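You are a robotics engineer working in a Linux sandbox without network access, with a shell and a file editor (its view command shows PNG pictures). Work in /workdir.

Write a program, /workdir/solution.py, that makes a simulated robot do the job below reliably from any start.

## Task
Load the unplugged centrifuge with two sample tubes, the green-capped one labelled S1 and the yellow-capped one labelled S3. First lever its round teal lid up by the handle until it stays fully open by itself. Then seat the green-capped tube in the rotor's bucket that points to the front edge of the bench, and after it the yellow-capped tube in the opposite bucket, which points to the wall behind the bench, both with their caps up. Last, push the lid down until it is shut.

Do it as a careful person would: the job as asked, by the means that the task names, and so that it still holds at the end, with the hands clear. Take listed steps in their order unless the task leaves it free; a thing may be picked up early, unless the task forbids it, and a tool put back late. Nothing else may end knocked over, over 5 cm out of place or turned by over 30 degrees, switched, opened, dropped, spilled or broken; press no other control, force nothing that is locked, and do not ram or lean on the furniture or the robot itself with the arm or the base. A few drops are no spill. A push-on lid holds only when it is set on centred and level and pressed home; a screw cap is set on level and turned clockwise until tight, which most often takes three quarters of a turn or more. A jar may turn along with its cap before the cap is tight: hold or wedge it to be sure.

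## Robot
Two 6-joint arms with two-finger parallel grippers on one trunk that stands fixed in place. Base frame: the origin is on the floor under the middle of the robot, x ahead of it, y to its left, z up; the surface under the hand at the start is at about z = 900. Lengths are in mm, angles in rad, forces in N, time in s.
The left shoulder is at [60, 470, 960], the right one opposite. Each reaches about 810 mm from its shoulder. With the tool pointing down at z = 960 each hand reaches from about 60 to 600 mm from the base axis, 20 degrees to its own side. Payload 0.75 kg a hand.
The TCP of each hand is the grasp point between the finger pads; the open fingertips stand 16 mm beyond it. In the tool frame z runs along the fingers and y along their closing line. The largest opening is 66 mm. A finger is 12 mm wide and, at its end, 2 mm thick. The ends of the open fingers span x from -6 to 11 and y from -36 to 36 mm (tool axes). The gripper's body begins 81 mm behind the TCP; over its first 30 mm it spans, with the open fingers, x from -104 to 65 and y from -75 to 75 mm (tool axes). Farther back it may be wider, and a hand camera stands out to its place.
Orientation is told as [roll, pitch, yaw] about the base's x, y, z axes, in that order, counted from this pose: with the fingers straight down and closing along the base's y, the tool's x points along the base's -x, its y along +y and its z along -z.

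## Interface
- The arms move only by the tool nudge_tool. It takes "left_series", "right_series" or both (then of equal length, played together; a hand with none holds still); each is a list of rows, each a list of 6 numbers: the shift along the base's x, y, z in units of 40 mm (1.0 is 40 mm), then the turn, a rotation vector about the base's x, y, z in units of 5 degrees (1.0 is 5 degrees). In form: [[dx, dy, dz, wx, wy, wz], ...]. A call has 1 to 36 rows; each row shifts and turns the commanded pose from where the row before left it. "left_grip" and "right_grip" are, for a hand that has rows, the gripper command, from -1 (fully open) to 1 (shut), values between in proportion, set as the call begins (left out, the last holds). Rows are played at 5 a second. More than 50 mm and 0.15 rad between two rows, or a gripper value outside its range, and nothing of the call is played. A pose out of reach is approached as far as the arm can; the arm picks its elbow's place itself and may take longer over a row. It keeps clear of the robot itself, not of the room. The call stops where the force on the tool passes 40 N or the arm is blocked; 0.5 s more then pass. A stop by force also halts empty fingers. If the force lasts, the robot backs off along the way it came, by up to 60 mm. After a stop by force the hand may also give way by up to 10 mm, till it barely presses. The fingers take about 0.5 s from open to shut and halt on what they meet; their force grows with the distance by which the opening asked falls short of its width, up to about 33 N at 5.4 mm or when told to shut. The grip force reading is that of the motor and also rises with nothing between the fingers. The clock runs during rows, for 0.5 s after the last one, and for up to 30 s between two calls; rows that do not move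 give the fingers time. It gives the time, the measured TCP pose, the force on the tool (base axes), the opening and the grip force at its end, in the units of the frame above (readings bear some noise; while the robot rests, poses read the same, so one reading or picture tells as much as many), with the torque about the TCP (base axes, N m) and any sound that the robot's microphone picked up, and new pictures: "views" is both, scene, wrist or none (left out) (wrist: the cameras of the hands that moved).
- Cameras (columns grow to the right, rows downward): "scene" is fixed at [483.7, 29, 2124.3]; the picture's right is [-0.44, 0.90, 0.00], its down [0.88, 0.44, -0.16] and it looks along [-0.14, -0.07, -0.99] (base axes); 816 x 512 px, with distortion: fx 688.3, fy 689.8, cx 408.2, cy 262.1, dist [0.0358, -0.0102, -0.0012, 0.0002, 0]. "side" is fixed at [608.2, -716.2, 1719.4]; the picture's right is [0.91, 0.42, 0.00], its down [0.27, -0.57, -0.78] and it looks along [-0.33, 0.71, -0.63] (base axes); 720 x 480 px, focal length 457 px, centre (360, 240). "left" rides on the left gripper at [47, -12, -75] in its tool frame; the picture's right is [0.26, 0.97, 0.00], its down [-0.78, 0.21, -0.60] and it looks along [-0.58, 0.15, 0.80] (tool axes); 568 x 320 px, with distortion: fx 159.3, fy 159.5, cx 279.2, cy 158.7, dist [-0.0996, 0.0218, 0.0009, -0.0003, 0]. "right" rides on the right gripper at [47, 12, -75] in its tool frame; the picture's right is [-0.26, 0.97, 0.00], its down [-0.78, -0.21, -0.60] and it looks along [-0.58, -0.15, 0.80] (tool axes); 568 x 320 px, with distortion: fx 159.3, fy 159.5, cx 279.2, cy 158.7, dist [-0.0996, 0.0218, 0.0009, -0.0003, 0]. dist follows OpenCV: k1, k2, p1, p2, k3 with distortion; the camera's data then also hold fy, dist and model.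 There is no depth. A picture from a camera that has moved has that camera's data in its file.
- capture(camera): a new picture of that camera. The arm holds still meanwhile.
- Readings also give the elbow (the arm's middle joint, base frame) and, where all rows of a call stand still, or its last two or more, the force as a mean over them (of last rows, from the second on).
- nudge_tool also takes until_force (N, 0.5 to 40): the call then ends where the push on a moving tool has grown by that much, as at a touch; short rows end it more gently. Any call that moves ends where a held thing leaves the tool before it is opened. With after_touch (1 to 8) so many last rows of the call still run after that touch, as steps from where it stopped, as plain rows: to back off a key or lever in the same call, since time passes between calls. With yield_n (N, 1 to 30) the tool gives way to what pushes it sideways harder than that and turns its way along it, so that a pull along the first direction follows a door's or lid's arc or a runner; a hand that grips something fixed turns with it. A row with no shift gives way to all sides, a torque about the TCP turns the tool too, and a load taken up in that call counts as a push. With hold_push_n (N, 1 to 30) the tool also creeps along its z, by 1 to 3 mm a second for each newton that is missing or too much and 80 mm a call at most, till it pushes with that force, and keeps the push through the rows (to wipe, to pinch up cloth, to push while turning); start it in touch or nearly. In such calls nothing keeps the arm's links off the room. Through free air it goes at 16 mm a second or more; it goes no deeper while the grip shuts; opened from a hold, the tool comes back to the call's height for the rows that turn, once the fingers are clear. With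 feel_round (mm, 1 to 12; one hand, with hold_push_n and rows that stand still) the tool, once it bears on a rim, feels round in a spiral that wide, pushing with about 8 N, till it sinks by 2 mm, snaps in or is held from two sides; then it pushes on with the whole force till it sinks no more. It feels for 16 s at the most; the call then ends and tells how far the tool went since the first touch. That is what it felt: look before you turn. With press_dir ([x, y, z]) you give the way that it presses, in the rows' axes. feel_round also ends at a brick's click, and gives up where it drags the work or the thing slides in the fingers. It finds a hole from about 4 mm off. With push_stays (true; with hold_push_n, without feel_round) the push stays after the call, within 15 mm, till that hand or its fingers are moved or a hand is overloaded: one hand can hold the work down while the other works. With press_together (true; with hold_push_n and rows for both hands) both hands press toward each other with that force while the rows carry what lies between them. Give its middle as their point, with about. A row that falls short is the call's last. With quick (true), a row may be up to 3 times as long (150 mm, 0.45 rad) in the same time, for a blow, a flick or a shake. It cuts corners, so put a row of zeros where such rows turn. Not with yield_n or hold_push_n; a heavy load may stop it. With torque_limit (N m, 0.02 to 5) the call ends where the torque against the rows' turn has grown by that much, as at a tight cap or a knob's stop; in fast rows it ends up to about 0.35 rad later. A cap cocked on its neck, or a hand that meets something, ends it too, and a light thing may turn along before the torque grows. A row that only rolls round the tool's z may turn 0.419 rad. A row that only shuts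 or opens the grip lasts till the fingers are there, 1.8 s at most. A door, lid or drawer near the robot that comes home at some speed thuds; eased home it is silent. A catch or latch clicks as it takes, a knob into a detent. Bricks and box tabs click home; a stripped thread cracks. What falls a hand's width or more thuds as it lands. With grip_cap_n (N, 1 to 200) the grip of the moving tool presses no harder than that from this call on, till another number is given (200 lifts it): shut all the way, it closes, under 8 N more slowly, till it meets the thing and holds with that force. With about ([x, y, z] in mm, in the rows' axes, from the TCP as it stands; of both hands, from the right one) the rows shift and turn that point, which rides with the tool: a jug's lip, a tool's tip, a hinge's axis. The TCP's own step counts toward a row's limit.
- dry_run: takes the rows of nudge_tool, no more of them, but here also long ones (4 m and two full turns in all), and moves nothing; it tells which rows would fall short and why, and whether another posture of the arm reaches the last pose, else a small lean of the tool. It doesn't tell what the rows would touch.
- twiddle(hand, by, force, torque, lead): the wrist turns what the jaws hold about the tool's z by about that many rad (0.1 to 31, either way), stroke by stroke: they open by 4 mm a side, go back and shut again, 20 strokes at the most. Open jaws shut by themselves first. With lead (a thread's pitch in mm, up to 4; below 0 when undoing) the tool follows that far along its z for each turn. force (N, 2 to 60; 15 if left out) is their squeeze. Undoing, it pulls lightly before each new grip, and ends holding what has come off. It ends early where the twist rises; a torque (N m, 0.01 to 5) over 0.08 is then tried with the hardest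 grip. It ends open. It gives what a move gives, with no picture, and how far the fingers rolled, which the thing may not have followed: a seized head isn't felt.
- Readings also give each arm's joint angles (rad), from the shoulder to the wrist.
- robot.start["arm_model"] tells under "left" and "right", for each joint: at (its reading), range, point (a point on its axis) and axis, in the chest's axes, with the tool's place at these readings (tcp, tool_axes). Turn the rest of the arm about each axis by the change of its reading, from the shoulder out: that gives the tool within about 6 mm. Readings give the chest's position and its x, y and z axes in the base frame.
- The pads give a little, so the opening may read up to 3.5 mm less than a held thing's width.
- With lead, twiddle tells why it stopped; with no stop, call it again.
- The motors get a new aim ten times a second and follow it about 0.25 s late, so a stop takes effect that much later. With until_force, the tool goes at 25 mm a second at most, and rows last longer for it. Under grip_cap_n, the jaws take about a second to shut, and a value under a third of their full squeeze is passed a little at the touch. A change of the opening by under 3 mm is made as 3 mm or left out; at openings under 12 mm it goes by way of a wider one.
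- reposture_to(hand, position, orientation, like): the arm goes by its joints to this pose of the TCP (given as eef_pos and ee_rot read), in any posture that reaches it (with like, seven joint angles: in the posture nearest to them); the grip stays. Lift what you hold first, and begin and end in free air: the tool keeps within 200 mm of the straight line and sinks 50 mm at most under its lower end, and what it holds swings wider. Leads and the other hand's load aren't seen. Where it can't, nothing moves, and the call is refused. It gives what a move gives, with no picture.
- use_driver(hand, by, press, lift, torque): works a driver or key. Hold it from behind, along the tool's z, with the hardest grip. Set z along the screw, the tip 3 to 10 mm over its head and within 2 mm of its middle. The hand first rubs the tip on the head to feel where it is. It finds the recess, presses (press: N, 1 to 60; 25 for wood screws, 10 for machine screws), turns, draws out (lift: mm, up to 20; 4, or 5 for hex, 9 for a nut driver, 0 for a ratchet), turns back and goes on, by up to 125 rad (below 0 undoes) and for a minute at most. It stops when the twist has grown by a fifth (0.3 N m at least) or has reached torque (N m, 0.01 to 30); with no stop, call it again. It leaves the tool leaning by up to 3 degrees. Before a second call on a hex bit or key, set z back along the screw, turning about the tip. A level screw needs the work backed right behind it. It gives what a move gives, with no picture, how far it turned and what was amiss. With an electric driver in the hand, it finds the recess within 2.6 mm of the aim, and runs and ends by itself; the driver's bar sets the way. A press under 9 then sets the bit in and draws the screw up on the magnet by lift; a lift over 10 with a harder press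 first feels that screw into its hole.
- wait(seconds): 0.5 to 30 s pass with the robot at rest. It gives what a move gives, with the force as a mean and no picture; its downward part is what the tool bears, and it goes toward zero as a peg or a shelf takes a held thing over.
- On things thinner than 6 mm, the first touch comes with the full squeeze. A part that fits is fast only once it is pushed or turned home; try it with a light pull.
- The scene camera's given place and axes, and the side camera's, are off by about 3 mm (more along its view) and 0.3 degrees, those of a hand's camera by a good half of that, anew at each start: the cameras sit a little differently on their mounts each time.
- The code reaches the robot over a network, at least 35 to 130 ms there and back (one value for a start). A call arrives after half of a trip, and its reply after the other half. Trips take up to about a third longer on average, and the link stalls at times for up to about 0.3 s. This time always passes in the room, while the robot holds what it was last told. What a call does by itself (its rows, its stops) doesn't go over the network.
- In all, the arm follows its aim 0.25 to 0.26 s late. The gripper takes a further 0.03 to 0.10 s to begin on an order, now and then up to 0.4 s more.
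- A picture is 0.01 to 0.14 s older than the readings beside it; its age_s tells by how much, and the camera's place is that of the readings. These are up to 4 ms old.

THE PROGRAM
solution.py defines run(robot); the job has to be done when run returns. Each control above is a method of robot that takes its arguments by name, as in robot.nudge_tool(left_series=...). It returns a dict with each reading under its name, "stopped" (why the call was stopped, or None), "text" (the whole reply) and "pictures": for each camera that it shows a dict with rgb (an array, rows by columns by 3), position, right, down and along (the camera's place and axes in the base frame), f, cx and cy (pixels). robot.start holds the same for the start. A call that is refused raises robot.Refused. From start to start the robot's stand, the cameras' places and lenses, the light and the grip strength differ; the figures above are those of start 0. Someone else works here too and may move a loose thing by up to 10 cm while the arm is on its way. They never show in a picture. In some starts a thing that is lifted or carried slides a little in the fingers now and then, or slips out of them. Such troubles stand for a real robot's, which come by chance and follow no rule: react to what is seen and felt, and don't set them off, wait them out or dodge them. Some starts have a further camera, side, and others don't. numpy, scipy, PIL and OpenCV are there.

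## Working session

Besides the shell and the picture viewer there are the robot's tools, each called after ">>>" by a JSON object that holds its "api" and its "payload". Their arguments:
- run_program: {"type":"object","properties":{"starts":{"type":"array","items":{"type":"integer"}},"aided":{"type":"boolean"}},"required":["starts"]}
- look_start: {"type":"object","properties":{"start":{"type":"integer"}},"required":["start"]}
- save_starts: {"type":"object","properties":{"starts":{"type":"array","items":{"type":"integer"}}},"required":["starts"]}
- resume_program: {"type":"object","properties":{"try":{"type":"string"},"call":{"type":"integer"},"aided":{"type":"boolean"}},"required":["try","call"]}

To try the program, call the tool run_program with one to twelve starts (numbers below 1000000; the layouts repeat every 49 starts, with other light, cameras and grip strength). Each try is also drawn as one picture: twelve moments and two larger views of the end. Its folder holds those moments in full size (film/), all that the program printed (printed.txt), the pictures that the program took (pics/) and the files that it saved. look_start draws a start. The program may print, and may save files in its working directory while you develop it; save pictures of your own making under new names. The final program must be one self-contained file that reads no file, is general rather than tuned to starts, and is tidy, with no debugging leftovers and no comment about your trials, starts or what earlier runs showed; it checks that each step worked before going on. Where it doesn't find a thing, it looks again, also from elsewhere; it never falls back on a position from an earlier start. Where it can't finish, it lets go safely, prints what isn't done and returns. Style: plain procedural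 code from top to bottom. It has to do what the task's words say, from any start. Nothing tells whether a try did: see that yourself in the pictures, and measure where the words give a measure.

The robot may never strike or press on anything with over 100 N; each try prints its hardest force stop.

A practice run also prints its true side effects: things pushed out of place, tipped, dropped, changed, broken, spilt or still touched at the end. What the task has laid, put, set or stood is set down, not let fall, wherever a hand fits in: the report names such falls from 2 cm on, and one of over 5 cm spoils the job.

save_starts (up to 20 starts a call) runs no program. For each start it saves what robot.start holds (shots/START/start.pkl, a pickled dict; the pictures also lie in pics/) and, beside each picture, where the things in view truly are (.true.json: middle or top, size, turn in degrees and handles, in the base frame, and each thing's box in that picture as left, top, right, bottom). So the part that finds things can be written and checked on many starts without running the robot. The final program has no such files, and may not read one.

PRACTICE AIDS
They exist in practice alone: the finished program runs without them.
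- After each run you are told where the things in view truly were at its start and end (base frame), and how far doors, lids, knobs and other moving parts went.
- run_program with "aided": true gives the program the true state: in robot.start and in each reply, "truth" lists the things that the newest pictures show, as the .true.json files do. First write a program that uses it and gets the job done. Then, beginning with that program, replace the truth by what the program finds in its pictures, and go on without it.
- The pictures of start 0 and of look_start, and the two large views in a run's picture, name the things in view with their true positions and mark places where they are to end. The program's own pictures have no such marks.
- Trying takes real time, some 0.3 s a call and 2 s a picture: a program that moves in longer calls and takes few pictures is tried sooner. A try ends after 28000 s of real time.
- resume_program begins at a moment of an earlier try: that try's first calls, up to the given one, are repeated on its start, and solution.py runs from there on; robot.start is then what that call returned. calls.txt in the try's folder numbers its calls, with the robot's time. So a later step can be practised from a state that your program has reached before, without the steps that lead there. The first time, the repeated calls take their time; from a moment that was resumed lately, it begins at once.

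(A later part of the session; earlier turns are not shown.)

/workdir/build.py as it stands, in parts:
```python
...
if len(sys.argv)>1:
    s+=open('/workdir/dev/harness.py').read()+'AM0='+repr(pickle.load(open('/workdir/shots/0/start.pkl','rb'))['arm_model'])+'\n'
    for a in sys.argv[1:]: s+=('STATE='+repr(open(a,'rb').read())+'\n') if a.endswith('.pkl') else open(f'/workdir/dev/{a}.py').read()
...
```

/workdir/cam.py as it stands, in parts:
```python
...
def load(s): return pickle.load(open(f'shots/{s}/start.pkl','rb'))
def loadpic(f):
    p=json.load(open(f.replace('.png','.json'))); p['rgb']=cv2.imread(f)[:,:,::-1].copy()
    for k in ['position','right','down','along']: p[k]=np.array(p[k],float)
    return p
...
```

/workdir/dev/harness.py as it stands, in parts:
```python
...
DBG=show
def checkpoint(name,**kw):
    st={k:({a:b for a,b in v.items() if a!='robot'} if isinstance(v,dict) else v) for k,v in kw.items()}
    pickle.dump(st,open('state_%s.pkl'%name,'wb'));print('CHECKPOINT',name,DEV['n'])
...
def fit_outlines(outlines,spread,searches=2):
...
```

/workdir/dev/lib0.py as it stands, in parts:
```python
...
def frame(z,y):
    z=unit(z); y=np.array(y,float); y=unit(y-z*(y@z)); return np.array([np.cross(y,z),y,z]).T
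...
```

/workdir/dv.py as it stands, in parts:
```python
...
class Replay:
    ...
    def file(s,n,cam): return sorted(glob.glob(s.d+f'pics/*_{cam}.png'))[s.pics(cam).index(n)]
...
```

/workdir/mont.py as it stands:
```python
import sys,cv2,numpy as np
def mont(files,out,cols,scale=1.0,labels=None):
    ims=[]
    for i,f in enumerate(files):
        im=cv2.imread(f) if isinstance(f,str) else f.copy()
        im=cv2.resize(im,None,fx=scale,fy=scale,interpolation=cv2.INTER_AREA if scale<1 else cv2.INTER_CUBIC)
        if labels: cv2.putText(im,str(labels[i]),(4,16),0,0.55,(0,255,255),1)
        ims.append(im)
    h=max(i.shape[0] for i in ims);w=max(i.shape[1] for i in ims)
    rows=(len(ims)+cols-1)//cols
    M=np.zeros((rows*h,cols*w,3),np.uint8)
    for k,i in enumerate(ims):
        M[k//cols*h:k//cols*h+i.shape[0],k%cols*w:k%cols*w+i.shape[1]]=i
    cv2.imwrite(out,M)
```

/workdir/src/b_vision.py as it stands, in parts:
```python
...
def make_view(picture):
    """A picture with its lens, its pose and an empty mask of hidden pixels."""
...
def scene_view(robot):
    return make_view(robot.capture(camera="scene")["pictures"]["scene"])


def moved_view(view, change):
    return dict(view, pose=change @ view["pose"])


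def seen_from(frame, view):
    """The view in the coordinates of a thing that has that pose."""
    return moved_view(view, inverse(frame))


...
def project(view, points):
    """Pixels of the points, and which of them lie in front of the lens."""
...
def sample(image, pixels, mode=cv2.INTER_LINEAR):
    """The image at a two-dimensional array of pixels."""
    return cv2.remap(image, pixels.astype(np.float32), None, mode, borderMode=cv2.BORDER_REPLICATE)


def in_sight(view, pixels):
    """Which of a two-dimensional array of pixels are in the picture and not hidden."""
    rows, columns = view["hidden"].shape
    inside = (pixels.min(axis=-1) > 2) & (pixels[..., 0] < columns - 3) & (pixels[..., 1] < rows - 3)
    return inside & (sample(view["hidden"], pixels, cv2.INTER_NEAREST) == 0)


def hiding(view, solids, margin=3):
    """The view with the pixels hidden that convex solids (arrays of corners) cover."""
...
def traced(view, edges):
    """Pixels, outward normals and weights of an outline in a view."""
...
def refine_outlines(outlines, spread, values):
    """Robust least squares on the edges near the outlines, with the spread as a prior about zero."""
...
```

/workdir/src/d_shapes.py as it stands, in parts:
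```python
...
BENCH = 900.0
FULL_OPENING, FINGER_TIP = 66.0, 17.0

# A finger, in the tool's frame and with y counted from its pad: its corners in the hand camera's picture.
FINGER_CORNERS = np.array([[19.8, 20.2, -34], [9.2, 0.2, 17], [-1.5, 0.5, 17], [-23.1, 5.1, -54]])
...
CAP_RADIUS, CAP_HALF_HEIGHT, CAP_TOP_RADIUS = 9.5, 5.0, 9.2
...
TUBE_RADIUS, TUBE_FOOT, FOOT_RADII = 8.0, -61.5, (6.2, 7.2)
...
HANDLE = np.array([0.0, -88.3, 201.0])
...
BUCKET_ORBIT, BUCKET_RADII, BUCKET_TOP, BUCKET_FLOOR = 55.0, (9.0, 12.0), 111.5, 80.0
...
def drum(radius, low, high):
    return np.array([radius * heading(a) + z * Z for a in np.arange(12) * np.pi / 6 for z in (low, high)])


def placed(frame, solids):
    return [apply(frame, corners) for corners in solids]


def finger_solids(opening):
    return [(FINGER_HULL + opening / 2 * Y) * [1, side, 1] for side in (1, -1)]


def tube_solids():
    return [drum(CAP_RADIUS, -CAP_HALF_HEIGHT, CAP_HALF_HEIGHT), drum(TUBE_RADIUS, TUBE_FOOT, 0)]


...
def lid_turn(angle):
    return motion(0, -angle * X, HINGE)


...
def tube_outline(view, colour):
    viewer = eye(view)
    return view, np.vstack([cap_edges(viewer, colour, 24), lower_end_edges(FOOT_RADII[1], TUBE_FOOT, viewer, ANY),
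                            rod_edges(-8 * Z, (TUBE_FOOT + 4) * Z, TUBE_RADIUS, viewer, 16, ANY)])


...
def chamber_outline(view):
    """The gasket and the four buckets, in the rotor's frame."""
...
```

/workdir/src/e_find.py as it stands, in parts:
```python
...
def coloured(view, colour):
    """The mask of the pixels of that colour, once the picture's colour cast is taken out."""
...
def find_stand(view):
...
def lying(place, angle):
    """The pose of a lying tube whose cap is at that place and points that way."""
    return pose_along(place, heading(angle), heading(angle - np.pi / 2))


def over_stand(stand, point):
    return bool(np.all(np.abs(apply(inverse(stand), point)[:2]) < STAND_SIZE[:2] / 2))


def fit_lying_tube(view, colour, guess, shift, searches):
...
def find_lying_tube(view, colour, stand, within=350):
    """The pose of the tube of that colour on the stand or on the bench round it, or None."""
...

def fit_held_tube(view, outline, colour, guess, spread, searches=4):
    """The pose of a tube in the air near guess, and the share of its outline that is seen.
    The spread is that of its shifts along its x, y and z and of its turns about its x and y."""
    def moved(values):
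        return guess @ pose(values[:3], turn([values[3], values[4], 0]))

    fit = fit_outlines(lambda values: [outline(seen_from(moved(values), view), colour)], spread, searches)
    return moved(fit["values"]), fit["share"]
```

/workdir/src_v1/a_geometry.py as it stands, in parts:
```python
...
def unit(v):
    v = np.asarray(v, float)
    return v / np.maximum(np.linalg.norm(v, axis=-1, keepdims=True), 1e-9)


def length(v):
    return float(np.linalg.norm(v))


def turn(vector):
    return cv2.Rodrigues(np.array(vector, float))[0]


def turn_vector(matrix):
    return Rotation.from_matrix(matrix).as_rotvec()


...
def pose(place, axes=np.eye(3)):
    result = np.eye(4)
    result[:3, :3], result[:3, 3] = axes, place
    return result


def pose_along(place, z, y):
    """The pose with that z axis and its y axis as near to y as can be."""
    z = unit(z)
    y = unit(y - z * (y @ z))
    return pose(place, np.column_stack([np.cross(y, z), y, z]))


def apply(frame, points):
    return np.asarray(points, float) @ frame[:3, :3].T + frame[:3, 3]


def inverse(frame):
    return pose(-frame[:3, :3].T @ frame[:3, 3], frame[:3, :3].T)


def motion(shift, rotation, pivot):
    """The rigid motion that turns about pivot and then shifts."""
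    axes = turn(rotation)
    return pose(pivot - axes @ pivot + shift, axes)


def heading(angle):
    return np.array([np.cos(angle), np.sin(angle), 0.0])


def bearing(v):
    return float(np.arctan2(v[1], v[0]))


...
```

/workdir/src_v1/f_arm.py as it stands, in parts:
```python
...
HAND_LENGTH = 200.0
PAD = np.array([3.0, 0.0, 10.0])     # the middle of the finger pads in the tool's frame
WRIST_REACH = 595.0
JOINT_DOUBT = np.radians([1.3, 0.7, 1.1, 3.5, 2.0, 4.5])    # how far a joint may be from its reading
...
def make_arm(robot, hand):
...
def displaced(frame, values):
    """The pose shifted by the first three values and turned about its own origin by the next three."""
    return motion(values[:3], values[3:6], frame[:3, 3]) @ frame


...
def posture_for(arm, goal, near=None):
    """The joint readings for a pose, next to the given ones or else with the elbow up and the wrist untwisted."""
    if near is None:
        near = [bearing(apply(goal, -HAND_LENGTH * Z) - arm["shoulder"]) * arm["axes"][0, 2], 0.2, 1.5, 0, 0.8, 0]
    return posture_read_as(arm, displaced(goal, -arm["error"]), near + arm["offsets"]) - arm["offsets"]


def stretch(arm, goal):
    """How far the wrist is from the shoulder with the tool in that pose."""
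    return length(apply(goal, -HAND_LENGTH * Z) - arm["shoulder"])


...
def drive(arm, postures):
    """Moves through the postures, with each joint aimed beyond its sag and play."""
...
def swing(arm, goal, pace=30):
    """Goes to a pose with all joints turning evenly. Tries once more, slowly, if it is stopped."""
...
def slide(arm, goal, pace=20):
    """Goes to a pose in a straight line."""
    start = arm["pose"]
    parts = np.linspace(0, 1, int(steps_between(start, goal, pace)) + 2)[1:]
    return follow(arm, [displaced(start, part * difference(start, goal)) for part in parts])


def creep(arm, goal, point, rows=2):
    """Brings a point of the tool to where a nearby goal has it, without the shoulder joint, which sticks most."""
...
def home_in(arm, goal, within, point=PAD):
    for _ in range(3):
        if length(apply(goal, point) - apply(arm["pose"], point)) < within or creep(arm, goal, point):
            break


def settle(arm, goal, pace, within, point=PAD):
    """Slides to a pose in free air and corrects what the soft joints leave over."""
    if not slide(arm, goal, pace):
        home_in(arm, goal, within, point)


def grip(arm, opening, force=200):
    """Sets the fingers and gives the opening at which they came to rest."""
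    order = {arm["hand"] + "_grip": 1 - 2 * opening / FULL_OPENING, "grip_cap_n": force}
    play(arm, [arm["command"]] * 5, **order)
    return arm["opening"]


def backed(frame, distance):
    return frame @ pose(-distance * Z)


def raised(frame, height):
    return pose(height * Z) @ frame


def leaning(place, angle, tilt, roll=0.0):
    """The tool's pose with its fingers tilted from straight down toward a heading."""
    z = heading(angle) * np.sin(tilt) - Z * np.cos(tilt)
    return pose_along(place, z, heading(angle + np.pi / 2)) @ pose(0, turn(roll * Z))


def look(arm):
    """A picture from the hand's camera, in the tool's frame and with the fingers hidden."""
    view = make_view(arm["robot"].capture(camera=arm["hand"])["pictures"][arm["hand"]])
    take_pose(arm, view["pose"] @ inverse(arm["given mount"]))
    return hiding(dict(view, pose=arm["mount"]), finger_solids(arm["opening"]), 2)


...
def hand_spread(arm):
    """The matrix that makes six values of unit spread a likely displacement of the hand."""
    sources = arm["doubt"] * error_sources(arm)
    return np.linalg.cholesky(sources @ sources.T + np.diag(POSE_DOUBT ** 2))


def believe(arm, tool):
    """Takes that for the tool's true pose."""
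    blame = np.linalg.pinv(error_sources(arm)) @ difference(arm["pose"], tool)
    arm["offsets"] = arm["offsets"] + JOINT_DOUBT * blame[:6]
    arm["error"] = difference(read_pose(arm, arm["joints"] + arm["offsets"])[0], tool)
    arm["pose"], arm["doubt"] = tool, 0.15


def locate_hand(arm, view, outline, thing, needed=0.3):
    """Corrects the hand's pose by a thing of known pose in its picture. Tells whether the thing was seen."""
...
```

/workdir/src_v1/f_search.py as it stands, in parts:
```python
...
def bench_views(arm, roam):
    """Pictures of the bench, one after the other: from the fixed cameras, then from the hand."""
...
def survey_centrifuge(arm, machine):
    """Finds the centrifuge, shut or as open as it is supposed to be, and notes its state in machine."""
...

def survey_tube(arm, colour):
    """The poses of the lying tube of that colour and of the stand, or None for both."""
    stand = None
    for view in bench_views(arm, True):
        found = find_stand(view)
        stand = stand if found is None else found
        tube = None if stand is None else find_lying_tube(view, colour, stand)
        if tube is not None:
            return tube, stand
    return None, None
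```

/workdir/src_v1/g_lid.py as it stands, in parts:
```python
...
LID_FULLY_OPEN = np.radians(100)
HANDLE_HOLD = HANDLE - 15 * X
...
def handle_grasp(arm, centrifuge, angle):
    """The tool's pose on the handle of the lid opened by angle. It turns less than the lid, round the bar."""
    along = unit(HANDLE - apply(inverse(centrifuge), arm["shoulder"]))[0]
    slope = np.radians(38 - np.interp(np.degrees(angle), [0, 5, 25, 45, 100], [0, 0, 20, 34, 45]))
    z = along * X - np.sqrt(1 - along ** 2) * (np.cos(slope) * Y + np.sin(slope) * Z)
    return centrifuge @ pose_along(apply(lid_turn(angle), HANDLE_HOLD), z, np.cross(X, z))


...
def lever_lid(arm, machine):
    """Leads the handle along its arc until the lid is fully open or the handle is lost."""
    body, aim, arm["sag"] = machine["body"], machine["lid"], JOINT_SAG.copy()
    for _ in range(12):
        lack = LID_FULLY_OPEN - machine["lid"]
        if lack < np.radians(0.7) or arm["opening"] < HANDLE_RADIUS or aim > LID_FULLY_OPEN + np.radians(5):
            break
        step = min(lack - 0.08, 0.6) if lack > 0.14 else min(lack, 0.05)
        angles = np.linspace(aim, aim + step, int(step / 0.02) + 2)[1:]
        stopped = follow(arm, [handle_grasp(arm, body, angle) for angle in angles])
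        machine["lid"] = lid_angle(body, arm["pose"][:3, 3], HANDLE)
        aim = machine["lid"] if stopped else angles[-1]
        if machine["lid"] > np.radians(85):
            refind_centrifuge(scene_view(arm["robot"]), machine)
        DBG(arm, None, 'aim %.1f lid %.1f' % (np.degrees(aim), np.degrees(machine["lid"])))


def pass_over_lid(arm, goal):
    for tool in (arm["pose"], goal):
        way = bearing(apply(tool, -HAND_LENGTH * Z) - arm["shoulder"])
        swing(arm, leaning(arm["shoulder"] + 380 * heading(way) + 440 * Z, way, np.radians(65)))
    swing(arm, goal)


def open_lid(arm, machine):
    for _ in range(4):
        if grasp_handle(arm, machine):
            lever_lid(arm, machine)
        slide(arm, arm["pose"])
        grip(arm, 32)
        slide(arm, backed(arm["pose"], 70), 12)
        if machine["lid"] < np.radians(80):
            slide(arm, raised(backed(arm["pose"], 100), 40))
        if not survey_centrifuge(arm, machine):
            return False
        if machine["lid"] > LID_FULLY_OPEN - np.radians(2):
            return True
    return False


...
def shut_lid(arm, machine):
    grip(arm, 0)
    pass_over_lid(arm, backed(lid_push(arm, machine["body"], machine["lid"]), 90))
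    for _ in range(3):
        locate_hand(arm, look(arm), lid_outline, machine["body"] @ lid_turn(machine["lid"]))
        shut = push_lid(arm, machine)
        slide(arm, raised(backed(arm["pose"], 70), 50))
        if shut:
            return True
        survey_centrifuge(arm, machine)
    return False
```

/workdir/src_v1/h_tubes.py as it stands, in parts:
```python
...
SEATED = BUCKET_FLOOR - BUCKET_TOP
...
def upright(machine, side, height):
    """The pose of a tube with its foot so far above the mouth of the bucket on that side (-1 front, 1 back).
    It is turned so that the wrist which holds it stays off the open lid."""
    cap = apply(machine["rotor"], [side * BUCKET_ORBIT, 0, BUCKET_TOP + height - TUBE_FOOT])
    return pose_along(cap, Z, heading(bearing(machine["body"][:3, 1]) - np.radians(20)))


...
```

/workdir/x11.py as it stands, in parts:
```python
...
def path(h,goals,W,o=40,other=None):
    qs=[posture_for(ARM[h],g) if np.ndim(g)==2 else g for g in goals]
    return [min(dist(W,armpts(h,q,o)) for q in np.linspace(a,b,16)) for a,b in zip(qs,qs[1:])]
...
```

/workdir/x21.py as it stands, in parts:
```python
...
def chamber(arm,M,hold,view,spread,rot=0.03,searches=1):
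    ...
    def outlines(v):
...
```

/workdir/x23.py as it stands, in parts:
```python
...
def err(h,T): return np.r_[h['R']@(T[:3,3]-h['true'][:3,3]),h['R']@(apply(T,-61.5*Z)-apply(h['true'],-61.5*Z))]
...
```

```bash
cd /workdir && cat > x32.py <<'E'
from dv import *
import dv
R=Replay('020_start20');arm=make_arm(R,'left')
def hg(arm,c,angle,xs,ys,s0=38):
    along = unit(HANDLE - apply(inverse(c), arm["shoulder"]))[0]
    slope = np.radians(s0 - np.interp(np.degrees(angle), xs, ys))
    z = along * X - np.sqrt(1 - along ** 2) * (np.cos(slope) * Y + np.sin(slope) * Z)
    return c @ pose_along(apply(lid_turn(angle), HANDLE_HOLD), z, np.cross(X, z))
for xs,ys in(([0,5,25,45,100],[0,0,20,34,45]),([0,12,30,50,100],[0,4,18,32,45]),([0,100],[0,45]),([0,15,60,100],[0,5,35,45])):
  print(xs,ys)
  for C in((440,50),(590,100),(540,50),(440,150)):
    c=pose([*C,900]);G=[hg(arm,c,np.radians(a),xs,ys) for a in range(0,101,10)]
    q=[posture_for(arm,G[0])]
    for a in range(1,101): q.append(posture_for(arm,hg(arm,c,np.radians(a),xs,ys),q[-1]))
    q=np.array(q)
    print('  ',C,[round(stretch(arm,g)) for g in G],'q5 min %.2f'%q[:,4].min(),'q4',q[::20,3])
E
python x32.py
```

```text
[0, 5, 25, 45, 100] [0, 0, 20, 34, 45]
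   (440, 50) [514, 513, 498, 483, 469, 457, 446, 434, 418, 401, 383] q5 min 0.15 q4 [-0.3 -0.1  0.9  1.4  1.6  1.8]
   (590, 100) [556, 557, 547, 538, 529, 520, 513, 505, 494, 482, 469] q5 min 0.21 q4 [-0.3 -0.   0.7  1.2  1.5  1.7]
   (540, 50) [563, 562, 549, 536, 524, 512, 503, 490, 476, 461, 444] q5 min 0.19 q4 [-0.3 -0.   0.7  1.3  1.6  1.8]
   (440, 150) [439, 443, 433, 424, 415, 409, 406, 401, 394, 385, 375] q5 min 0.15 q4 [-0.5  0.   1.3  1.5  1.6  1.7]
[0, 12, 30, 50, 100] [0, 4, 18, 32, 45]
   (440, 50) [514, 517, 509, 495, 480, 463, 451, 437, 421, 403, 383] q5 min 0.22 q4 [-0.3 -0.1  0.4  1.2  1.5  1.8]
   (590, 100) [556, 560, 555, 546, 537, 525, 517, 507, 496, 483, 469] q5 min 0.27 q4 [-0.3 -0.1  0.5  1.1  1.5  1.7]
   (540, 50) [563, 565, 558, 546, 533, 517, 506, 493, 478, 462, 444] q5 min 0.25 q4 [-0.3 -0.1  0.4  1.1  1.5  1.8]
   (440, 150) [439, 446, 443, 435, 426, 415, 411, 405, 396, 386, 375] q5 min 0.24 q4 [-0.5 -0.1  0.8  1.3  1.5  1.7]
[0, 100] [0, 45]
   (440, 50) [514, 515, 512, 505, 496, 483, 468, 450, 429, 407, 383] q5 min 0.38 q4 [-0.3 -0.1  0.2  0.8  1.4  1.8]
   (590, 100) [556, 558, 557, 554, 548, 539, 529, 516, 502, 486, 469] q5 min 0.41 q4 [-0.3 -0.1  0.2  0.7  1.3  1.7]
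   (540, 50) [563, 563, 560, 555, 546, 534, 520, 503, 485, 465, 444] q5 min 0.40 q4 [-0.3 -0.1  0.2  0.7  1.3  1.8]
   (440, 150) [439, 444, 446, 445, 441, 435, 427, 417, 404, 390, 375] q5 min 0.31 q4 [-0.5 -0.1  0.4  1.   1.4  1.7]
[0, 15, 60, 100] [0, 5, 35, 45]
   (440, 50) [514, 517, 513, 502, 488, 470, 450, 437, 421, 403, 383] q5 min 0.27 q4 [-0.3 -0.1  0.3  1.3  1.6  1.8]
   (590, 100) [556, 560, 558, 551, 542, 530, 516, 507, 496, 483, 469] q5 min 0.32 q4 [-0.3 -0.1  0.3  1.1  1.5  1.7]
   (540, 50) [563, 565, 562, 552, 539, 524, 506, 493, 478, 461, 444] q5 min 0.29 q4 [-0.3 -0.1  0.3  1.1  1.5  1.8]
   (440, 150) [439, 446, 447, 442, 433, 423, 410, 404, 396, 386, 375] q5 min 0.29 q4 [-0.5 -0.1  0.6  1.4  1.5  1.7]
```

```bash
cd /workdir && cat > x33.py <<'E'
from dv import *
ims=[]
for d in sorted(glob.glob('runs/019_*')):
    if not os.path.exists(d+'/state_shut.pkl'): continue
    run=os.path.basename(d);R=Replay(run);M=pickle.load(open(d+'/state_shut.pkl','rb'))['M']
    n=int([l for l in open(d+'/printed.txt') if 'CHECKPOINT shut' in l][0].split()[-1])
    v=make_view(loadpic(R.file(n,'scene')));out=[]
    for c,side in(('green',-1),('yellow',1)):
        tube=upright(M,side,SEATED);px=project(v,apply(tube,drum(.6*CAP_RADIUS,-2,2)))[0][None]
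        out+=[sample(coloured(v,c).astype(np.uint8),px,cv2.INTER_NEAREST).mean().round(2),sample(v['rgb'],px).mean((0,1)).round()]
    print(run,*out)
    u=project(v,apply(M['rotor'],[0,0,140]))[0][0].astype(int);ims.append(cv2.resize(v['rgb'][u[1]-60:u[1]+60,u[0]-50:u[0]+50,::-1],None,fx=2,fy=2))
ims+=[ims[0]*0]*(12-len(ims));cv2.imwrite('m.png',np.vstack([np.hstack(ims[:6]),np.hstack(ims[6:])]))
E
python x33.py; cat col.py | head -50
```

```text
019_start11 1.0 [ 63. 151.  98.] 1.0 [254. 226.  61.]
019_start13 1.0 [ 48. 135.  83.] 1.0 [229. 197.  47.]
019_start19 1.0 [ 72. 173. 106.] 1.0 [255. 254. 102.]
019_start2 1.0 [ 58. 145.  89.] 1.0 [236. 209.  59.]
019_start20 1.0 [ 93. 181. 120.] 1.0 [250. 244. 127.]
019_start3 1.0 [ 51. 128.  78.] 1.0 [231. 196.  50.]
019_start36 1.0 [ 88. 220. 135.] 1.0 [255. 255. 108.]
019_start4 1.0 [ 57. 156.  95.] 1.0 [244. 231.  93.]
019_start7 1.0 [ 60. 144.  88.] 1.0 [244. 213.  79.]
019_start8 1.0 [ 60. 126.  75.] 1.0 [229. 193.  66.]
019_start9 1.0 [ 64. 164. 109.] 1.0 [255. 235.  83.]
from dv import *
from scipy.spatial import cKDTree, ConvexHull
class RB: start=load(0)
ARM={h:make_arm(RB,h) for h in('left','right')}
rng=np.random.default_rng(0)
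def surf(c,d=6):
    h=ConvexHull(c);P=[c]
    for s in h.simplices:
        a,b,e=c[s];n=int(np.linalg.norm(np.cross(b-a,e-a))/2/d/d)+1
        P.append(rng.dirichlet([.7]*3,n)@c[s])
    return np.vstack(P)
def handpts(h,o):
    sg=-1 if h=='left' else 1
    S=finger_solids(o)+[box((-22,-75,-110),(22,75,-81)),box((-28,-30,-215),(25,30,-110)),box((-104,-21,-125),(-60,21,-85)),box((-60,-21,-150),(-20,21,-115)),box((43,sg*4,-93),(65,sg*24,-76)),box((20,sg*4,-110),(50,sg*24,-90))]
    return np.vstack([surf(s) for s in S])
HP={(h,o):handpts(h,o) for h in ARM for o in(16,40,66)}
def armpts(h,q,o=40):
    a=ARM[h];T=read_pose(a,q)[0];F=np.eye(4);P=[]
    for ax,p,an in zip(a['axes'],a['points'],q-a['home']):
        P.append(apply(F,p));F=F@motion(0,ax*an,p)
    return np.vstack([apply(T,HP[h,o]),apply(pose_along(P[2],P[4]-P[2],Y+.01*X),FORE)])
FORE=surf(drum(28,0,300),10)
LID=np.vstack([surf(drum(117.5,1057,1070),8),surf(box((-48,-93,1066),(48,-83,1106))),surf(box((-8,-128,1025),(8,-115,1066)))])
BODY=np.vstack([surf(box((-120,-136,900),(120,136,960)),10)]+[[r*heading(a)+z*Z for a in np.linspace(0,6.28,130)] for r in(100,116) for z in range(963,1054,6)]+[[108*heading(a)+1053*Z for a in np.linspace(0,6.28,130)]]+[surf(box((-44,110,1000),(44,145,1068)))]+[surf(drum(12,980,1012))+55*heading(k*np.pi/2) for k in range(4)])
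def world(C,ang=100): return cKDTree(np.vstack([BODY,apply(motion(0,-X*np.radians(ang),np.array([0,134,1057.])),LID),surf(box((-53,-395,900),(40,-225,947)),8)])+C)
LAY={'A':(440,50,0),'B':(590,100,0),'C':(540,50,0),'D':(440,150,0)}
LAY={k:np.array(v,float) for k,v in LAY.items()}
WO={k:world(c) for k,c in LAY.items()}
def dist(t,p): return round(t.query(p,distance_upper_bound=99)[0].min().clip(0,99))
def tool(p,az,t,roll=0):
    az,t,roll=np.radians([az,t,roll])
    return pose_along(p,heading(az)*np.sin(t)-Z*np.cos(t),heading(az+np.pi/2))@pose(0,turn(roll*Z))
def sols(h,G):
    a=ARM[h];out=[]
    for q4,q5,q6 in[(0,1,0),(0,1,2),(0,1,-2),(0,-1,0),(0,-1,2),(0,-1,-2)]:
        b=bearing(apply(G,-200*Z)-a['points'][1])*a['axes'][0][2]
        q=posture_for(a,G,[b,0,1.5,q4,q5,q6]);d=difference(read_pose(a,q)[0],G)
        if length(d[0])+200*length(d[1])<1 and not any(np.abs(q-o).max()<.05 for o in out): out.append(q)
    return sorted(out,key=lambda q:abs(q[3]))[ WARN:0@2.990] global loadsave.cpp:1063 imwrite_ Unsupported depth image for selected encoder is fallbacked to CV_8U.
```

View /workdir/m.png

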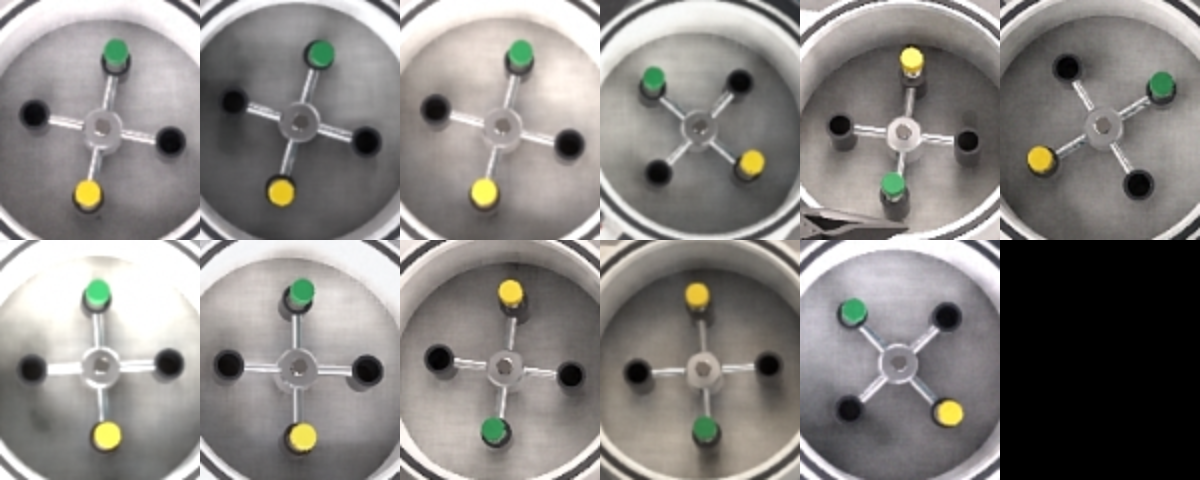

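```bash
cd /workdir && python - <<'E'
p='src/e_find.py';s=open(p).read()
a=s.index('def fit_held_tube')
s=s[:a]+'''def fit_offered_tube(view, colour, guess, shift):
    """The pose, near guess, of a tube that the other hand holds, and the share of its outline that is seen."""
    def moved(values):
        return guess @ pose(values[:3], turn([values[3], values[4], 0]))

    fit = fit_outlines(lambda values: [tube_outline(seen_from(moved(values), view), colour)],
                       [shift, shift, shift, 0.06, 0.06], 4)
    return moved(fit["values"]), fit["share"]


def fit_gripped_tube(view, outline, colour, guess):
    """The same for a tube in the camera's own hand, which may have slid along and turned between the pads."""
    pivot, spread = apply(inverse(guess), PAD), np.array([3, 1.5, 4, 0.04, 0.25])

    def moved(values):
        return guess @ motion(values[:3], [values[3], values[4], 0], pivot)

    def best_from(starts):
        return max((refine_outlines(lambda values: [outline(seen_from(moved(values), view), colour)], spread, start)
                    for start in starts), key=lambda fit: fit["score"])

    fit = best_from(np.array([0, 0, slid, 0, turned]) for slid in (-4, 0, 4) for turned in np.linspace(-0.45, 0.45, 13))
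    for _ in range(2):
        fit = best_from(fit["values"] + [0, 0, slid, 0, turned]
                        for slid, turned in ((0, 0), (-3, 0), (3, 0), (0, -0.12), (0, -0.06), (0, 0.06), (0, 0.12)))
    return moved(fit["values"]), fit["share"]
'''
open(p,'w').write(s)
p='src/f_arm.py';s=open(p).read()
s=s.replace('''PAD = np.array([3.0, 0.0, 10.0])     # the middle of the finger pads in the tool's frame
''','')
open(p,'w').write(s)
p='src/d_shapes.py';s=open(p).read()
s=s.replace('''FULL_OPENING, FINGER_TIP = 66.0, 17.0
''','''FULL_OPENING, FINGER_TIP = 66.0, 17.0
PAD = np.array([3.0, 0.0, 10.0])    # the middle of the finger pads in the tool's frame
''')
open(p,'w').write(s)
p='src/g_lid.py';s=open(p).read()
s=s.replace('''np.radians(38 - np.interp(np.degrees(angle), [0, 5, 25, 45, 100], [0, 0, 20, 34, 45]))''','''np.radians(38) - 0.45 * angle''')
s=s.replace('''    for _ in range(12):
        lack''','''    for _ in range(16):
        lack''')
open(p,'w').write(s)
p='src/f_search.py';s=open(p).read()
a=s.index('def survey_tube')
s=s[:a]+'''def survey_tube(arm, tube):
    """Finds the stand and the lying tube, and notes their poses in tube."""
    for view in bench_views(arm, True):
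        stand = find_stand(view)
        if stand is not None:
            tube["stand"] = stand
        tube["lying"] = find_lying_tube(view, tube["colour"], tube["stand"]) if "stand" in tube else None
        if tube["lying"] is not None:
            return True
    return False
'''
open(p,'w').write(s)
E
cat > src/h_tubes.py <<'E'

# ---------------------------------------------------------------- the tubes
# Only the right hand reaches the stand and only the left one both buckets, so each tube is handed over.
# An arm's "hold" is the pose of its tube in the tool's frame.

BODY_HOLD = 44.0                    # how far from its cap the right hand takes a tube
TIP_CLEARANCE = 2.0
TUBE_GRIP = 25
SEATED = BUCKET_FLOOR - BUCKET_TOP
STEEPEST_HOLD = np.radians(38)
STEP_SPREAD = np.diag(np.repeat([0.4, 0.001], 3))    # how much a hand's error may change in a small step


def holding(arm):
    return TUBE_RADIUS < arm["opening"] < 2 * CAP_RADIUS + 3


def check_hold(arm, view, outline, tube):
    """Notes how the tube lies in the fingers. Tells whether it is seen there."""
    if not holding(arm):
        return False
    hold, share = fit_gripped_tube(view, outline, tube["colour"], arm["hold"])
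    DBG and gripped(arm, view, outline, tube, hold, share)
    if share > 0.35:
        arm["hold"] = hold
    return share > 0.35


def body_hold(tilt):
    """The hold on a lying tube that is taken from above, with the tool tilted toward its foot."""
    way = X * np.cos(tilt) - Z * np.sin(tilt)
    depth = FINGER_TIP - (TUBE_RADIUS - TIP_CLEARANCE - 6 * abs(np.sin(tilt))) / np.cos(tilt)
    return pose_along([PAD[0], 0, depth] + BODY_HOLD * way, way, Y)


def cap_hold(tilt):
    """The hold on a tube that hangs upright by its cap from a tool with that tilt."""
    return pose_along(PAD, -X * np.sin(tilt) - Z * np.cos(tilt), Y)


def hover_over(arm, tube):
    """Brings the hand above the place where the tube lies. Tells whether it has seen the stand as expected."""
    on_stand = over_stand(tube["stand"], apply(tube["lying"], -BODY_HOLD * Z))
    above = inverse(arm["hold"]) @ pose([-15, 0, -90])
    swing(arm, (tube["lying"] if on_stand else lying(apply(tube["stand"], [-45, 0, 40]), np.pi)) @ above)
    arm["doubt"] = max(arm["doubt"], 0.7)
    seen = locate_hand(arm, look(arm), stand_outline, tube["stand"], 0.45)
    if seen and not on_stand:
        swing(arm, tube["lying"] @ above)
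    return seen


def pick_tube(arm, tube):
    """Takes the lying tube by its body and lifts it. Tells whether the hand has it."""
    holds = [body_hold(tilt) for tilt in np.radians([12, 16, 20, 24, 28, 6, 0, -6, -12])]
    arm["hold"] = min(holds, key=lambda hold: max(stretch(arm, tube["lying"] @ inverse(hold)), 565))
    grip(arm, FULL_OPENING)
    if stretch(arm, tube["lying"] @ inverse(arm["hold"])) > WRIST_REACH or not hover_over(arm, tube):
        return False
    for distance in (35, 8, 0):
        view = look(arm)
        beside_tube = hiding(view, placed(inverse(arm["pose"]) @ tube["lying"], tube_solids()))
        locate_hand(arm, beside_tube, stand_outline, tube["stand"], 0.45)
        tube["lying"], share = fit_lying_tube(moved_view(view, arm["pose"]), tube["colour"], tube["lying"],
                                              1.5 + 0.1 * distance, 2)
        grasp = backed(tube["lying"] @ inverse(arm["hold"]), distance)
        if share < 0.3:
            slide(arm, raised(arm["pose"], 40))
            return False
        if distance == 8:
            grip(arm, 36)
        if distance > 0:
            settle(arm, grasp, 8, 1.5 + 0.1 * distance)
    home_in(arm, grasp, 0.9)
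    grip(arm, 0, TUBE_GRIP)
    DBG(arm, grasp, 'gripped')
    arm["hold"] = inverse(arm["pose"]) @ tube["lying"]
    slide(arm, backed(raised(arm["pose"], 30), 50), 10)
    return holding(arm)


def put_back(arm, tube):
    """Lays the tube down where it was taken from."""
    hover_over(arm, tube)
    check_hold(arm, look(arm), tube_outline, tube)
    settle(arm, raised(tube["lying"] @ inverse(arm["hold"]), 10), 8, 2)
    home_in(arm, raised(tube["lying"] @ inverse(arm["hold"]), 1.5), 1.5)
    grip(arm, 36)
    slide(arm, backed(arm["pose"], 70), 10)


def upright(machine, side, height):
    """The pose of a tube with its foot so far above the mouth of the bucket on that side (-1 front, 1 back).
    It is turned so that the wrist which holds it stays off the open lid."""
    cap = apply(machine["rotor"], [side * BUCKET_ORBIT, 0, BUCKET_TOP + height - TUBE_FOOT])
    return pose_along(cap, Z, heading(bearing(machine["body"][:3, 1]) - np.radians(20)))


def seating_hold(arm, machine, side):
    """The hold on the cap with the steepest tool that reaches the bucket at ease."""
    holds = [cap_hold(STEEPEST_HOLD + more) for more in np.radians(np.arange(0, 17, 2))]
    return min(holds, key=lambda hold: max(stretch(arm, upright(machine, side, SEATED) @ inverse(hold)), 555))


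def taking_pose(arm, machine, shift=0):
    place = apply(machine["body"], [-70 - shift, -140 - shift, 230])
    return leaning(place, bearing(place - arm["shoulder"]), np.radians(68), np.radians(45))


def giving_pose(right, left, distance=0):
    """The right tool's pose with its tube so far ahead of its place in the left hand."""
    return backed(left["pose"], -distance) @ left["hold"] @ inverse(right["hold"])


def meet(right, left, machine):
    """Brings the left hand beside the centrifuge, where the right one reaches it at ease."""
    giving = left["hold"] @ inverse(right["hold"])
    poses = [taking_pose(left, machine, shift) for shift in (0, 10, 20, 30, 40)]
    swing(left, min(poses, key=lambda tool: max(stretch(left, tool), stretch(right, tool @ giving), 565)))


def offer_tube(right, left, tube):
    """Brings the cap of the right hand's tube between the open left fingers. Tells whether it is there."""
    swing(right, giving_pose(right, left, 65))
    for distance, doubt in ((25, 10), (0, 4), (0, 2), (0, 2), (0, 2), (0, 2), (0, 2)):
        check_hold(right, look(right), tube_outline, tube)
        guess = inverse(left["pose"]) @ right["pose"] @ right["hold"]
        offered, share = fit_offered_tube(look(left), tube["colour"], guess, doubt)
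        if share < 0.3 or not holding(right):
            return False
        believe(right, left["pose"] @ offered @ inverse(right["hold"]))
        goal, miss = giving_pose(right, left, distance), length(offered[:3, 3] - PAD)
        DBG(right, goal, 'miss %.1f' % miss)
        if miss < 1.7:
            left["hold"] = offered
            break
        elif miss < 6:
            creep(right, goal, right["hold"][:3, 3])
        else:
            settle(right, goal, 8, 1 + 0.1 * distance, right["hold"][:3, 3])
    return miss < 6


def hand_over(right, left, machine, tube):
    """Passes the tube from the right hand to the left one, which takes it by the cap."""
    left["hold"] = seating_hold(left, machine, tube["side"])
    grip(left, 50)
    meet(right, left, machine)
    if offer_tube(right, left, tube):
        grip(left, 0, TUBE_GRIP)
    DBG(left, None, 'gripped')
    if holding(left):
        grip(right, 40)
        slide(right, right["pose"] @ pose([-45, 0, -45]), 10)
    else:
        grip(left, 50)
        slide(right, giving_pose(right, left, 65))


def hand_back(right, left, machine, tube):
    """Takes the tube from the left hand into the right one again."""
    right["hold"] = pose(-3 * Z) @ body_hold(np.radians(12))
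    grip(right, FULL_OPENING)
    meet(right, left, machine)
    check_hold(left, look(left), hanging_tube_outline, tube)
    swing(right, giving_pose(right, left) @ pose([-45, 0, -45]))
    for distance, doubt in ((35, 6), (12, 2)):
        settle(right, giving_pose(right, left) @ pose([-distance / 3, 0, -distance]), 8, 3)
        left_fingers = placed(inverse(right["pose"]) @ left["pose"], finger_solids(left["opening"]))
        guess = inverse(right["pose"]) @ left["pose"] @ left["hold"]
        offered, share = fit_offered_tube(hiding(look(right), left_fingers), tube["colour"], guess, doubt)
        if share > 0.35:
            believe(right, left["pose"] @ left["hold"] @ inverse(offered))
    grip(right, 40)
    settle(right, giving_pose(right, left), 8, 1.5)
    grip(right, 0, TUBE_GRIP)
    DBG(right, None, 'taken back')
    grip(left if holding(right) else right, 50)
    slide(right, giving_pose(right, left, 65))


def look_into_chamber(arm, machine, spread):
    """Corrects the hand's pose and the rotor's angle by the hand's picture of the chamber. Gives that picture."""
    view = look(arm)
    beside_tube = hiding(view, placed(arm["hold"], tube_solids()), 2)

    def state(values):
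        return displaced(arm["pose"], spread @ values[:6]), machine["rotor"] @ pose(0, turn(values[6] * Z))

    def outlines(values):
        tool, rotor = state(values)
        return [chamber_outline(seen_from(rotor, moved_view(beside_tube, tool)))]

    fit = fit_outlines(outlines, [1] * 6 + [0.03], 3)
    if fit["share"] < 0.35:
        return None
    tool, machine["rotor"] = state(fit["values"])
    believe(arm, tool)
    return view


def foot_offset(arm, machine, tube):
    """Where the held tube's foot is from the middle of its bucket's mouth."""
    return apply(arm["pose"] @ arm["hold"], TUBE_FOOT * Z) - apply(upright(machine, tube["side"], 0), TUBE_FOOT * Z)


def steer_foot(arm, machine, tube, offset):
    goal = pose(offset) @ upright(machine, tube["side"], 0) @ inverse(arm["hold"])
    creep(arm, goal, apply(arm["hold"], TUBE_FOOT * Z), 3)


def hangs_well(arm, machine, tube, view):
    """Whether the fingers hold the cap so that they can take the tube all the way down."""
    if view is None or not check_hold(arm, view, hanging_tube_outline, tube):
        return False
    slip = inverse(seating_hold(arm, machine, tube["side"])) @ arm["hold"]
    return arm["opening"] > 2 * TUBE_RADIUS and length(slip[:3, 3]) < 6 and length(slip[:2, 2]) < 0.11


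def line_up(arm, machine, tube, aim):
    """Steers the tube's foot to just above that spot of the bucket's mouth. Tells whether it is there."""
    for _ in range(10):
        offset = foot_offset(arm, machine, tube)
        steer_foot(arm, machine, tube, aim + 5 * Z if offset[2] > aim[2] + 1.5 else offset + 7 * Z)
        view = look_into_chamber(arm, machine, STEP_SPREAD)
        if foot_offset(arm, machine, tube)[2] > aim[2] + 1.5:
            if not hangs_well(arm, machine, tube, view):
                break
            miss = foot_offset(arm, machine, tube) - aim
            DBG(arm, None, 'line %s' % miss)
            if length(miss[:2]) < 1.4 and miss[2] < 10:
                return True
    return False


def push_in(arm, machine, tube, aim):
    """Lowers the tube for as long as it goes down. Gives the height of its foot above the bucket's mouth."""
    height = aim[2] + 4
    while height > SEATED + 5:
        steer_foot(arm, machine, tube, [aim[0], aim[1], max(height - 12, SEATED + 2)])
        look_into_chamber(arm, machine, STEP_SPREAD)
        before, height = height, foot_offset(arm, machine, tube)[2]
        DBG(arm, None, 'push %s' % foot_offset(arm, machine, tube))
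        if height > min(before - 3, aim[2] - 2):
            break
    return height


def inside_bucket(arm, machine, tube):
    """Whether the part of the lowered tube that can be seen points into the bucket."""
    mouth = inverse(arm["pose"]) @ upright(machine, tube["side"], TUBE_FOOT)
    view = hiding(look(arm), placed(mouth, [drum(BUCKET_RADII[1], SEATED, 0)]))
    check_hold(arm, view, hanging_tube_outline, tube)
    return length(foot_offset(arm, machine, tube)[:2]) < BUCKET_RADII[1]


def lower_tube(arm, machine, tube):
    """Takes the tube from above the bucket down into it. Where it meets the rim, it is lifted and tried again."""
    learnt = np.zeros(3)
    for ahead, aside in ((0, 0), (0, 0), (0, 0), (1.3, 0), (-1.3, 0), (0, 1.3), (0, -1.3), (2.6, 0), (-2.6, 0)):
        aim = learnt + upright(machine, tube["side"], 0)[:3, :2] @ [ahead, aside]
        if not line_up(arm, machine, tube, aim):
            return False
        joints, sag, hold = arm["joints"], arm["sag"], arm["hold"]
        height = push_in(arm, machine, tube, aim)
        if height < SEATED / 2 and inside_bucket(arm, machine, tube):
            return True
        if abs(height) < 4:
            # The height of the touch shows how far off the tube's foot is along the camera's line of sight.
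            sight = arm["pose"][:3, :3] @ (apply(hold, TUBE_FOOT * Z) - arm["mount"][:3, 3])
            learnt += 0.4 * (height - learnt[2]) * sight / sight[2]
        arm["sag"], arm["hold"] = sag, hold
        drive(arm, np.linspace(arm["joints"], joints, 5)[1:])
    return False


def overview(machine, side):
    """The tool's pose high above a bucket. Above the front one, the hand's camera sees the whole chamber."""
    return upright(machine, side, 80) @ inverse(cap_hold(STEEPEST_HOLD + 0.2))


def seat_tube(arm, machine, tube):
    """Stands the tube in its bucket and lifts the hand off. If that can't be done, the hand keeps the tube."""
    slide(arm, raised(arm["pose"], 25))
    slide(arm, overview(machine, -1))
    if not hangs_well(arm, machine, tube, look_into_chamber(arm, machine, hand_spread(arm))):
        return
    slide(arm, upright(machine, tube["side"], 55) @ inverse(arm["hold"]))
    settle(arm, upright(machine, tube["side"], 15) @ inverse(arm["hold"]), 8, 3, apply(arm["hold"], TUBE_FOOT * Z))
    if hangs_well(arm, machine, tube, look_into_chamber(arm, machine, 4 * STEP_SPREAD)):
        if lower_tube(arm, machine, tube):
            grip(arm, 32)
    creep(arm, raised(arm["pose"], 25), PAD, 4)
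    slide(arm, overview(machine, tube["side"]), 10)
    slide(arm, overview(machine, -1))


def tube_seated(view, machine, tube):
    """Whether the picture shows the tube's cap where it is when the tube stands in its bucket."""
    cap = apply(upright(machine, tube["side"], SEATED), drum(0.6 * CAP_RADIUS, -2, 2))
    mask = coloured(view, tube["colour"]).astype(np.uint8)
    DBG and print('    seated', sample(mask, project(view, cap)[0][None], cv2.INTER_NEAREST).mean())
    return sample(mask, project(view, cap)[0][None], cv2.INTER_NEAREST).mean() > 0.6


def load_tube(right, left, machine, tube):
    """Takes the tube from where it lies to its bucket, anew from wherever it is if a step fails."""
    for _ in range(8):
        if not holding(right) and not holding(left):
            swing(right, right["tool"])
            if not survey_tube(right, tube):
                return False
            if not pick_tube(right, tube):
                continue
        if holding(left):
            hand_back(right, left, machine, tube)
        if holding(right):
            hand_over(right, left, machine, tube)
        if holding(right):
            put_back(right, tube)
        swing(right, right["tool"])
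        seated = False
        if holding(left):
            seat_tube(left, machine, tube)
            seated = not holding(left) and tube_seated(moved_view(look(left), left["pose"]), machine, tube)
        if not holding(left):
            swing(left, backed(taking_pose(left, machine), 150))
            if tube_seated(scene_view(left["robot"]), machine, tube) or seated:
                return True
    return False


def set_down(right, left, machine, tube):
    """Lays a tube that is still in a hand back where it was found."""
    if holding(left):
        hand_back(right, left, machine, tube)
    if holding(right):
        put_back(right, tube)
        swing(right, right["tool"])
E
cat > src/i_run.py <<'E'

# ---------------------------------------------------------------- the job

def attempt(robot, step, *arguments):
    """Takes a step and tells whether it worked."""
    try:
        return step(*arguments)
    except (RuntimeError, robot.Refused) as trouble:
        print("Stopped:", trouble)
        return False


def do_job(robot, undone):
    """Takes the steps in their order and strikes each from the list once it has been checked."""
    left, right, machine = make_arm(robot, "left"), make_arm(robot, "right"), {}
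    if not attempt(robot, open_lid, left, machine):
        return
    undone.pop(0)
    for tube in ({"colour": "green", "side": -1}, {"colour": "yellow", "side": 1}):
        DBG and checkpoint(tube["colour"], L=left, R=right, M=machine)
        if not attempt(robot, load_tube, right, left, machine, tube):
            attempt(robot, set_down, right, left, machine, tube)
            return
        undone.pop(0)
    DBG and checkpoint('shut', L=left, R=right, M=machine)
    if attempt(robot, shut_lid, left, machine):
        undone.pop(0)


def run(robot):
    undone = ["open the lid", "seat the green-capped tube", "seat the yellow-capped tube", "shut the lid"]
    do_job(robot, undone)
    print("Not done: " + ", ".join(undone) if undone else "Done: both tubes are seated and the lid is shut.")
E
python - <<'E'
p='/workdir/src/g_lid.py';s=open(p).read()
s=s.replace('''def open_lid(arm, machine):
    for _ in range(4):''','''def open_lid(arm, machine):
    if not survey_centrifuge(arm, machine):
        return False
    for _ in range(4):''')
s=s.replace('''        if machine["lid"] > LID_FULLY_OPEN - np.radians(2):
            return True''','''        if machine["lid"] > LID_FULLY_OPEN - np.radians(2):
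            pass_over_lid(arm, backed(taking_pose(arm, machine), 150))
            return True''')
s=s.replace('''    grip(arm, 0)
    pass_over_lid''','''    grip(arm, 0)
    survey_centrifuge(arm, machine)
    pass_over_lid''')
s=s.replace('''        if shut:
            return True''','''        if shut:
            swing(arm, raised(arm["tool"], 50))
            return True''')
open(p,'w').write(s)
p='/workdir/dev/harness.py';s=open(p).read()
s+='''def gripped(arm,view,outline,tube,hold,share):
    d=inverse(arm['hold'])@hold;pv=apply(inverse(arm['hold']),PAD)
    print('    hold[%d] %s share %.2f slid'%(DEV['n'],arm['hand'][0],share),apply(d,pv)-pv,np.degrees(turn_vector(d[:3,:3])),'cap',hold[:3,3],'tilt %.1f'%np.degrees(np.arctan2(-hold[0,2],-hold[2,2])))
    v,edges=outline(seen_from(hold,view),tube['colour']);im=cv2.resize(view['rgb'][:,:,::-1].clip(0,255).astype('uint8'),None,fx=2,fy=2,interpolation=cv2.INTER_CUBIC)
    px,n,w=traced(v,edges);ok=(w>0)&in_sight(v,px[None])[0];DEV['k']=DEV.get('k',0)+1
    for u in (px[ok]+.5)*2-.5: cv2.circle(im,tuple(np.round(u*16).astype(int).tolist()),10,(0,0,255),-1,cv2.LINE_AA,4)
    cv2.imwrite('fit_%03d_%03d_0.jpg'%(DEV['n'],DEV['k']),im,[1,92])
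'''
open(p,'w').write(s)
E
cat dev/full.py
cat > x30.py <<'E'
from x23 import F,err,H
from dv import *
from multiprocessing import Pool
A=[a for a in pickle.load(open('fits.pkl','rb')) if a['name']=='fit_held_tube' and a['who']=='pick_tube']
def one(a):
    i,pert=a;h,k,v=F[i];rng=np.random.default_rng(i)
    g=h['true']@pose(rng.uniform(-1,1,3)*[3,1,5]*pert,turn(rng.uniform(-1,1,3)*[.03,.35,0]*pert))
    t=time.process_time();T,sh=fit_gripped_tube(v,hanging_tube_outline,h['colour'],g)
    return np.r_[err(h,T),sh,time.process_time()-t,k]
def two(a):
    i,pert=a;a=A[i%len(A)];rng=np.random.default_rng(i);T0=a['res'][0]
    g=T0@motion(rng.uniform(-1,1,3)*[3,1,8]*pert,rng.uniform(-1,1,3)*[.03,.35,0]*pert,-44*Z)
    T,sh=fit_gripped_tube(dict(a['view'],rgb=a['view']['rgb'].astype('f')),tube_outline,a['colour'],g)
    return np.r_[T[:3,3]-T0[:3,3],sh]
if __name__=='__main__':
  with Pool(2) as p:
    for pert in(1,):
        E=np.array(p.map(one,[(i,pert) for i in range(len(F))]));bad=np.hypot(E[:,3],E[:,4])>1.6
        print(pert,'bad',bad.sum(),len(E),E[~bad,3:6].mean(0).round(2).tolist(),E[~bad,3:6].std(0).round(2).tolist(),'share',E[~bad,6].min().round(2),E[~bad,6].mean().round(2),'t',E[:,7].mean().round(2))
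        for i in np.nonzero(bad)[0][:6]: print('    ',i,F[i][0]['run'],F[i][0]['colour'],E[i].round(1).tolist())
        E=np.array(p.map(two,[(i,pert) for i in range(50)]));bad=np.linalg.norm(E[:,:3],axis=1)>2.5;print('right bad',bad.sum(),E[bad],E[~bad].std(0))
E
OMP_NUM_THREADS=1 python x30.py; python build.py full
```

```text
1 bad 2 115 [0.04, -0.23, -0.21] [0.49, 0.41, 0.29] share 0.51 0.65 t 1.46
     38 019_start19 green [-3.8, 0.5, 1.4, -7.0, 1.2, 1.5, 0.5, 1.6, 3.0]
     66 019_start3 green [4.2, -0.3, -2.0, 6.1, -0.0, -2.1, 0.4, 1.5, 3.0]
right bad 7 [[-6.4  0.9 -8.1  0.3]
 [-0.8 -0.4  2.6  0.5]
 [-6.5  1.2 -8.1  0.4]
 [-0.3 -0.5  2.9  0.6]
 [ 1.5 -1.8 23.7  0.4]
 [-0.3 -0.5  2.6  0.6]
 [-0.8 -0.4  2.5  0.5]] [0.1 0.1 0.6 0. ]
```

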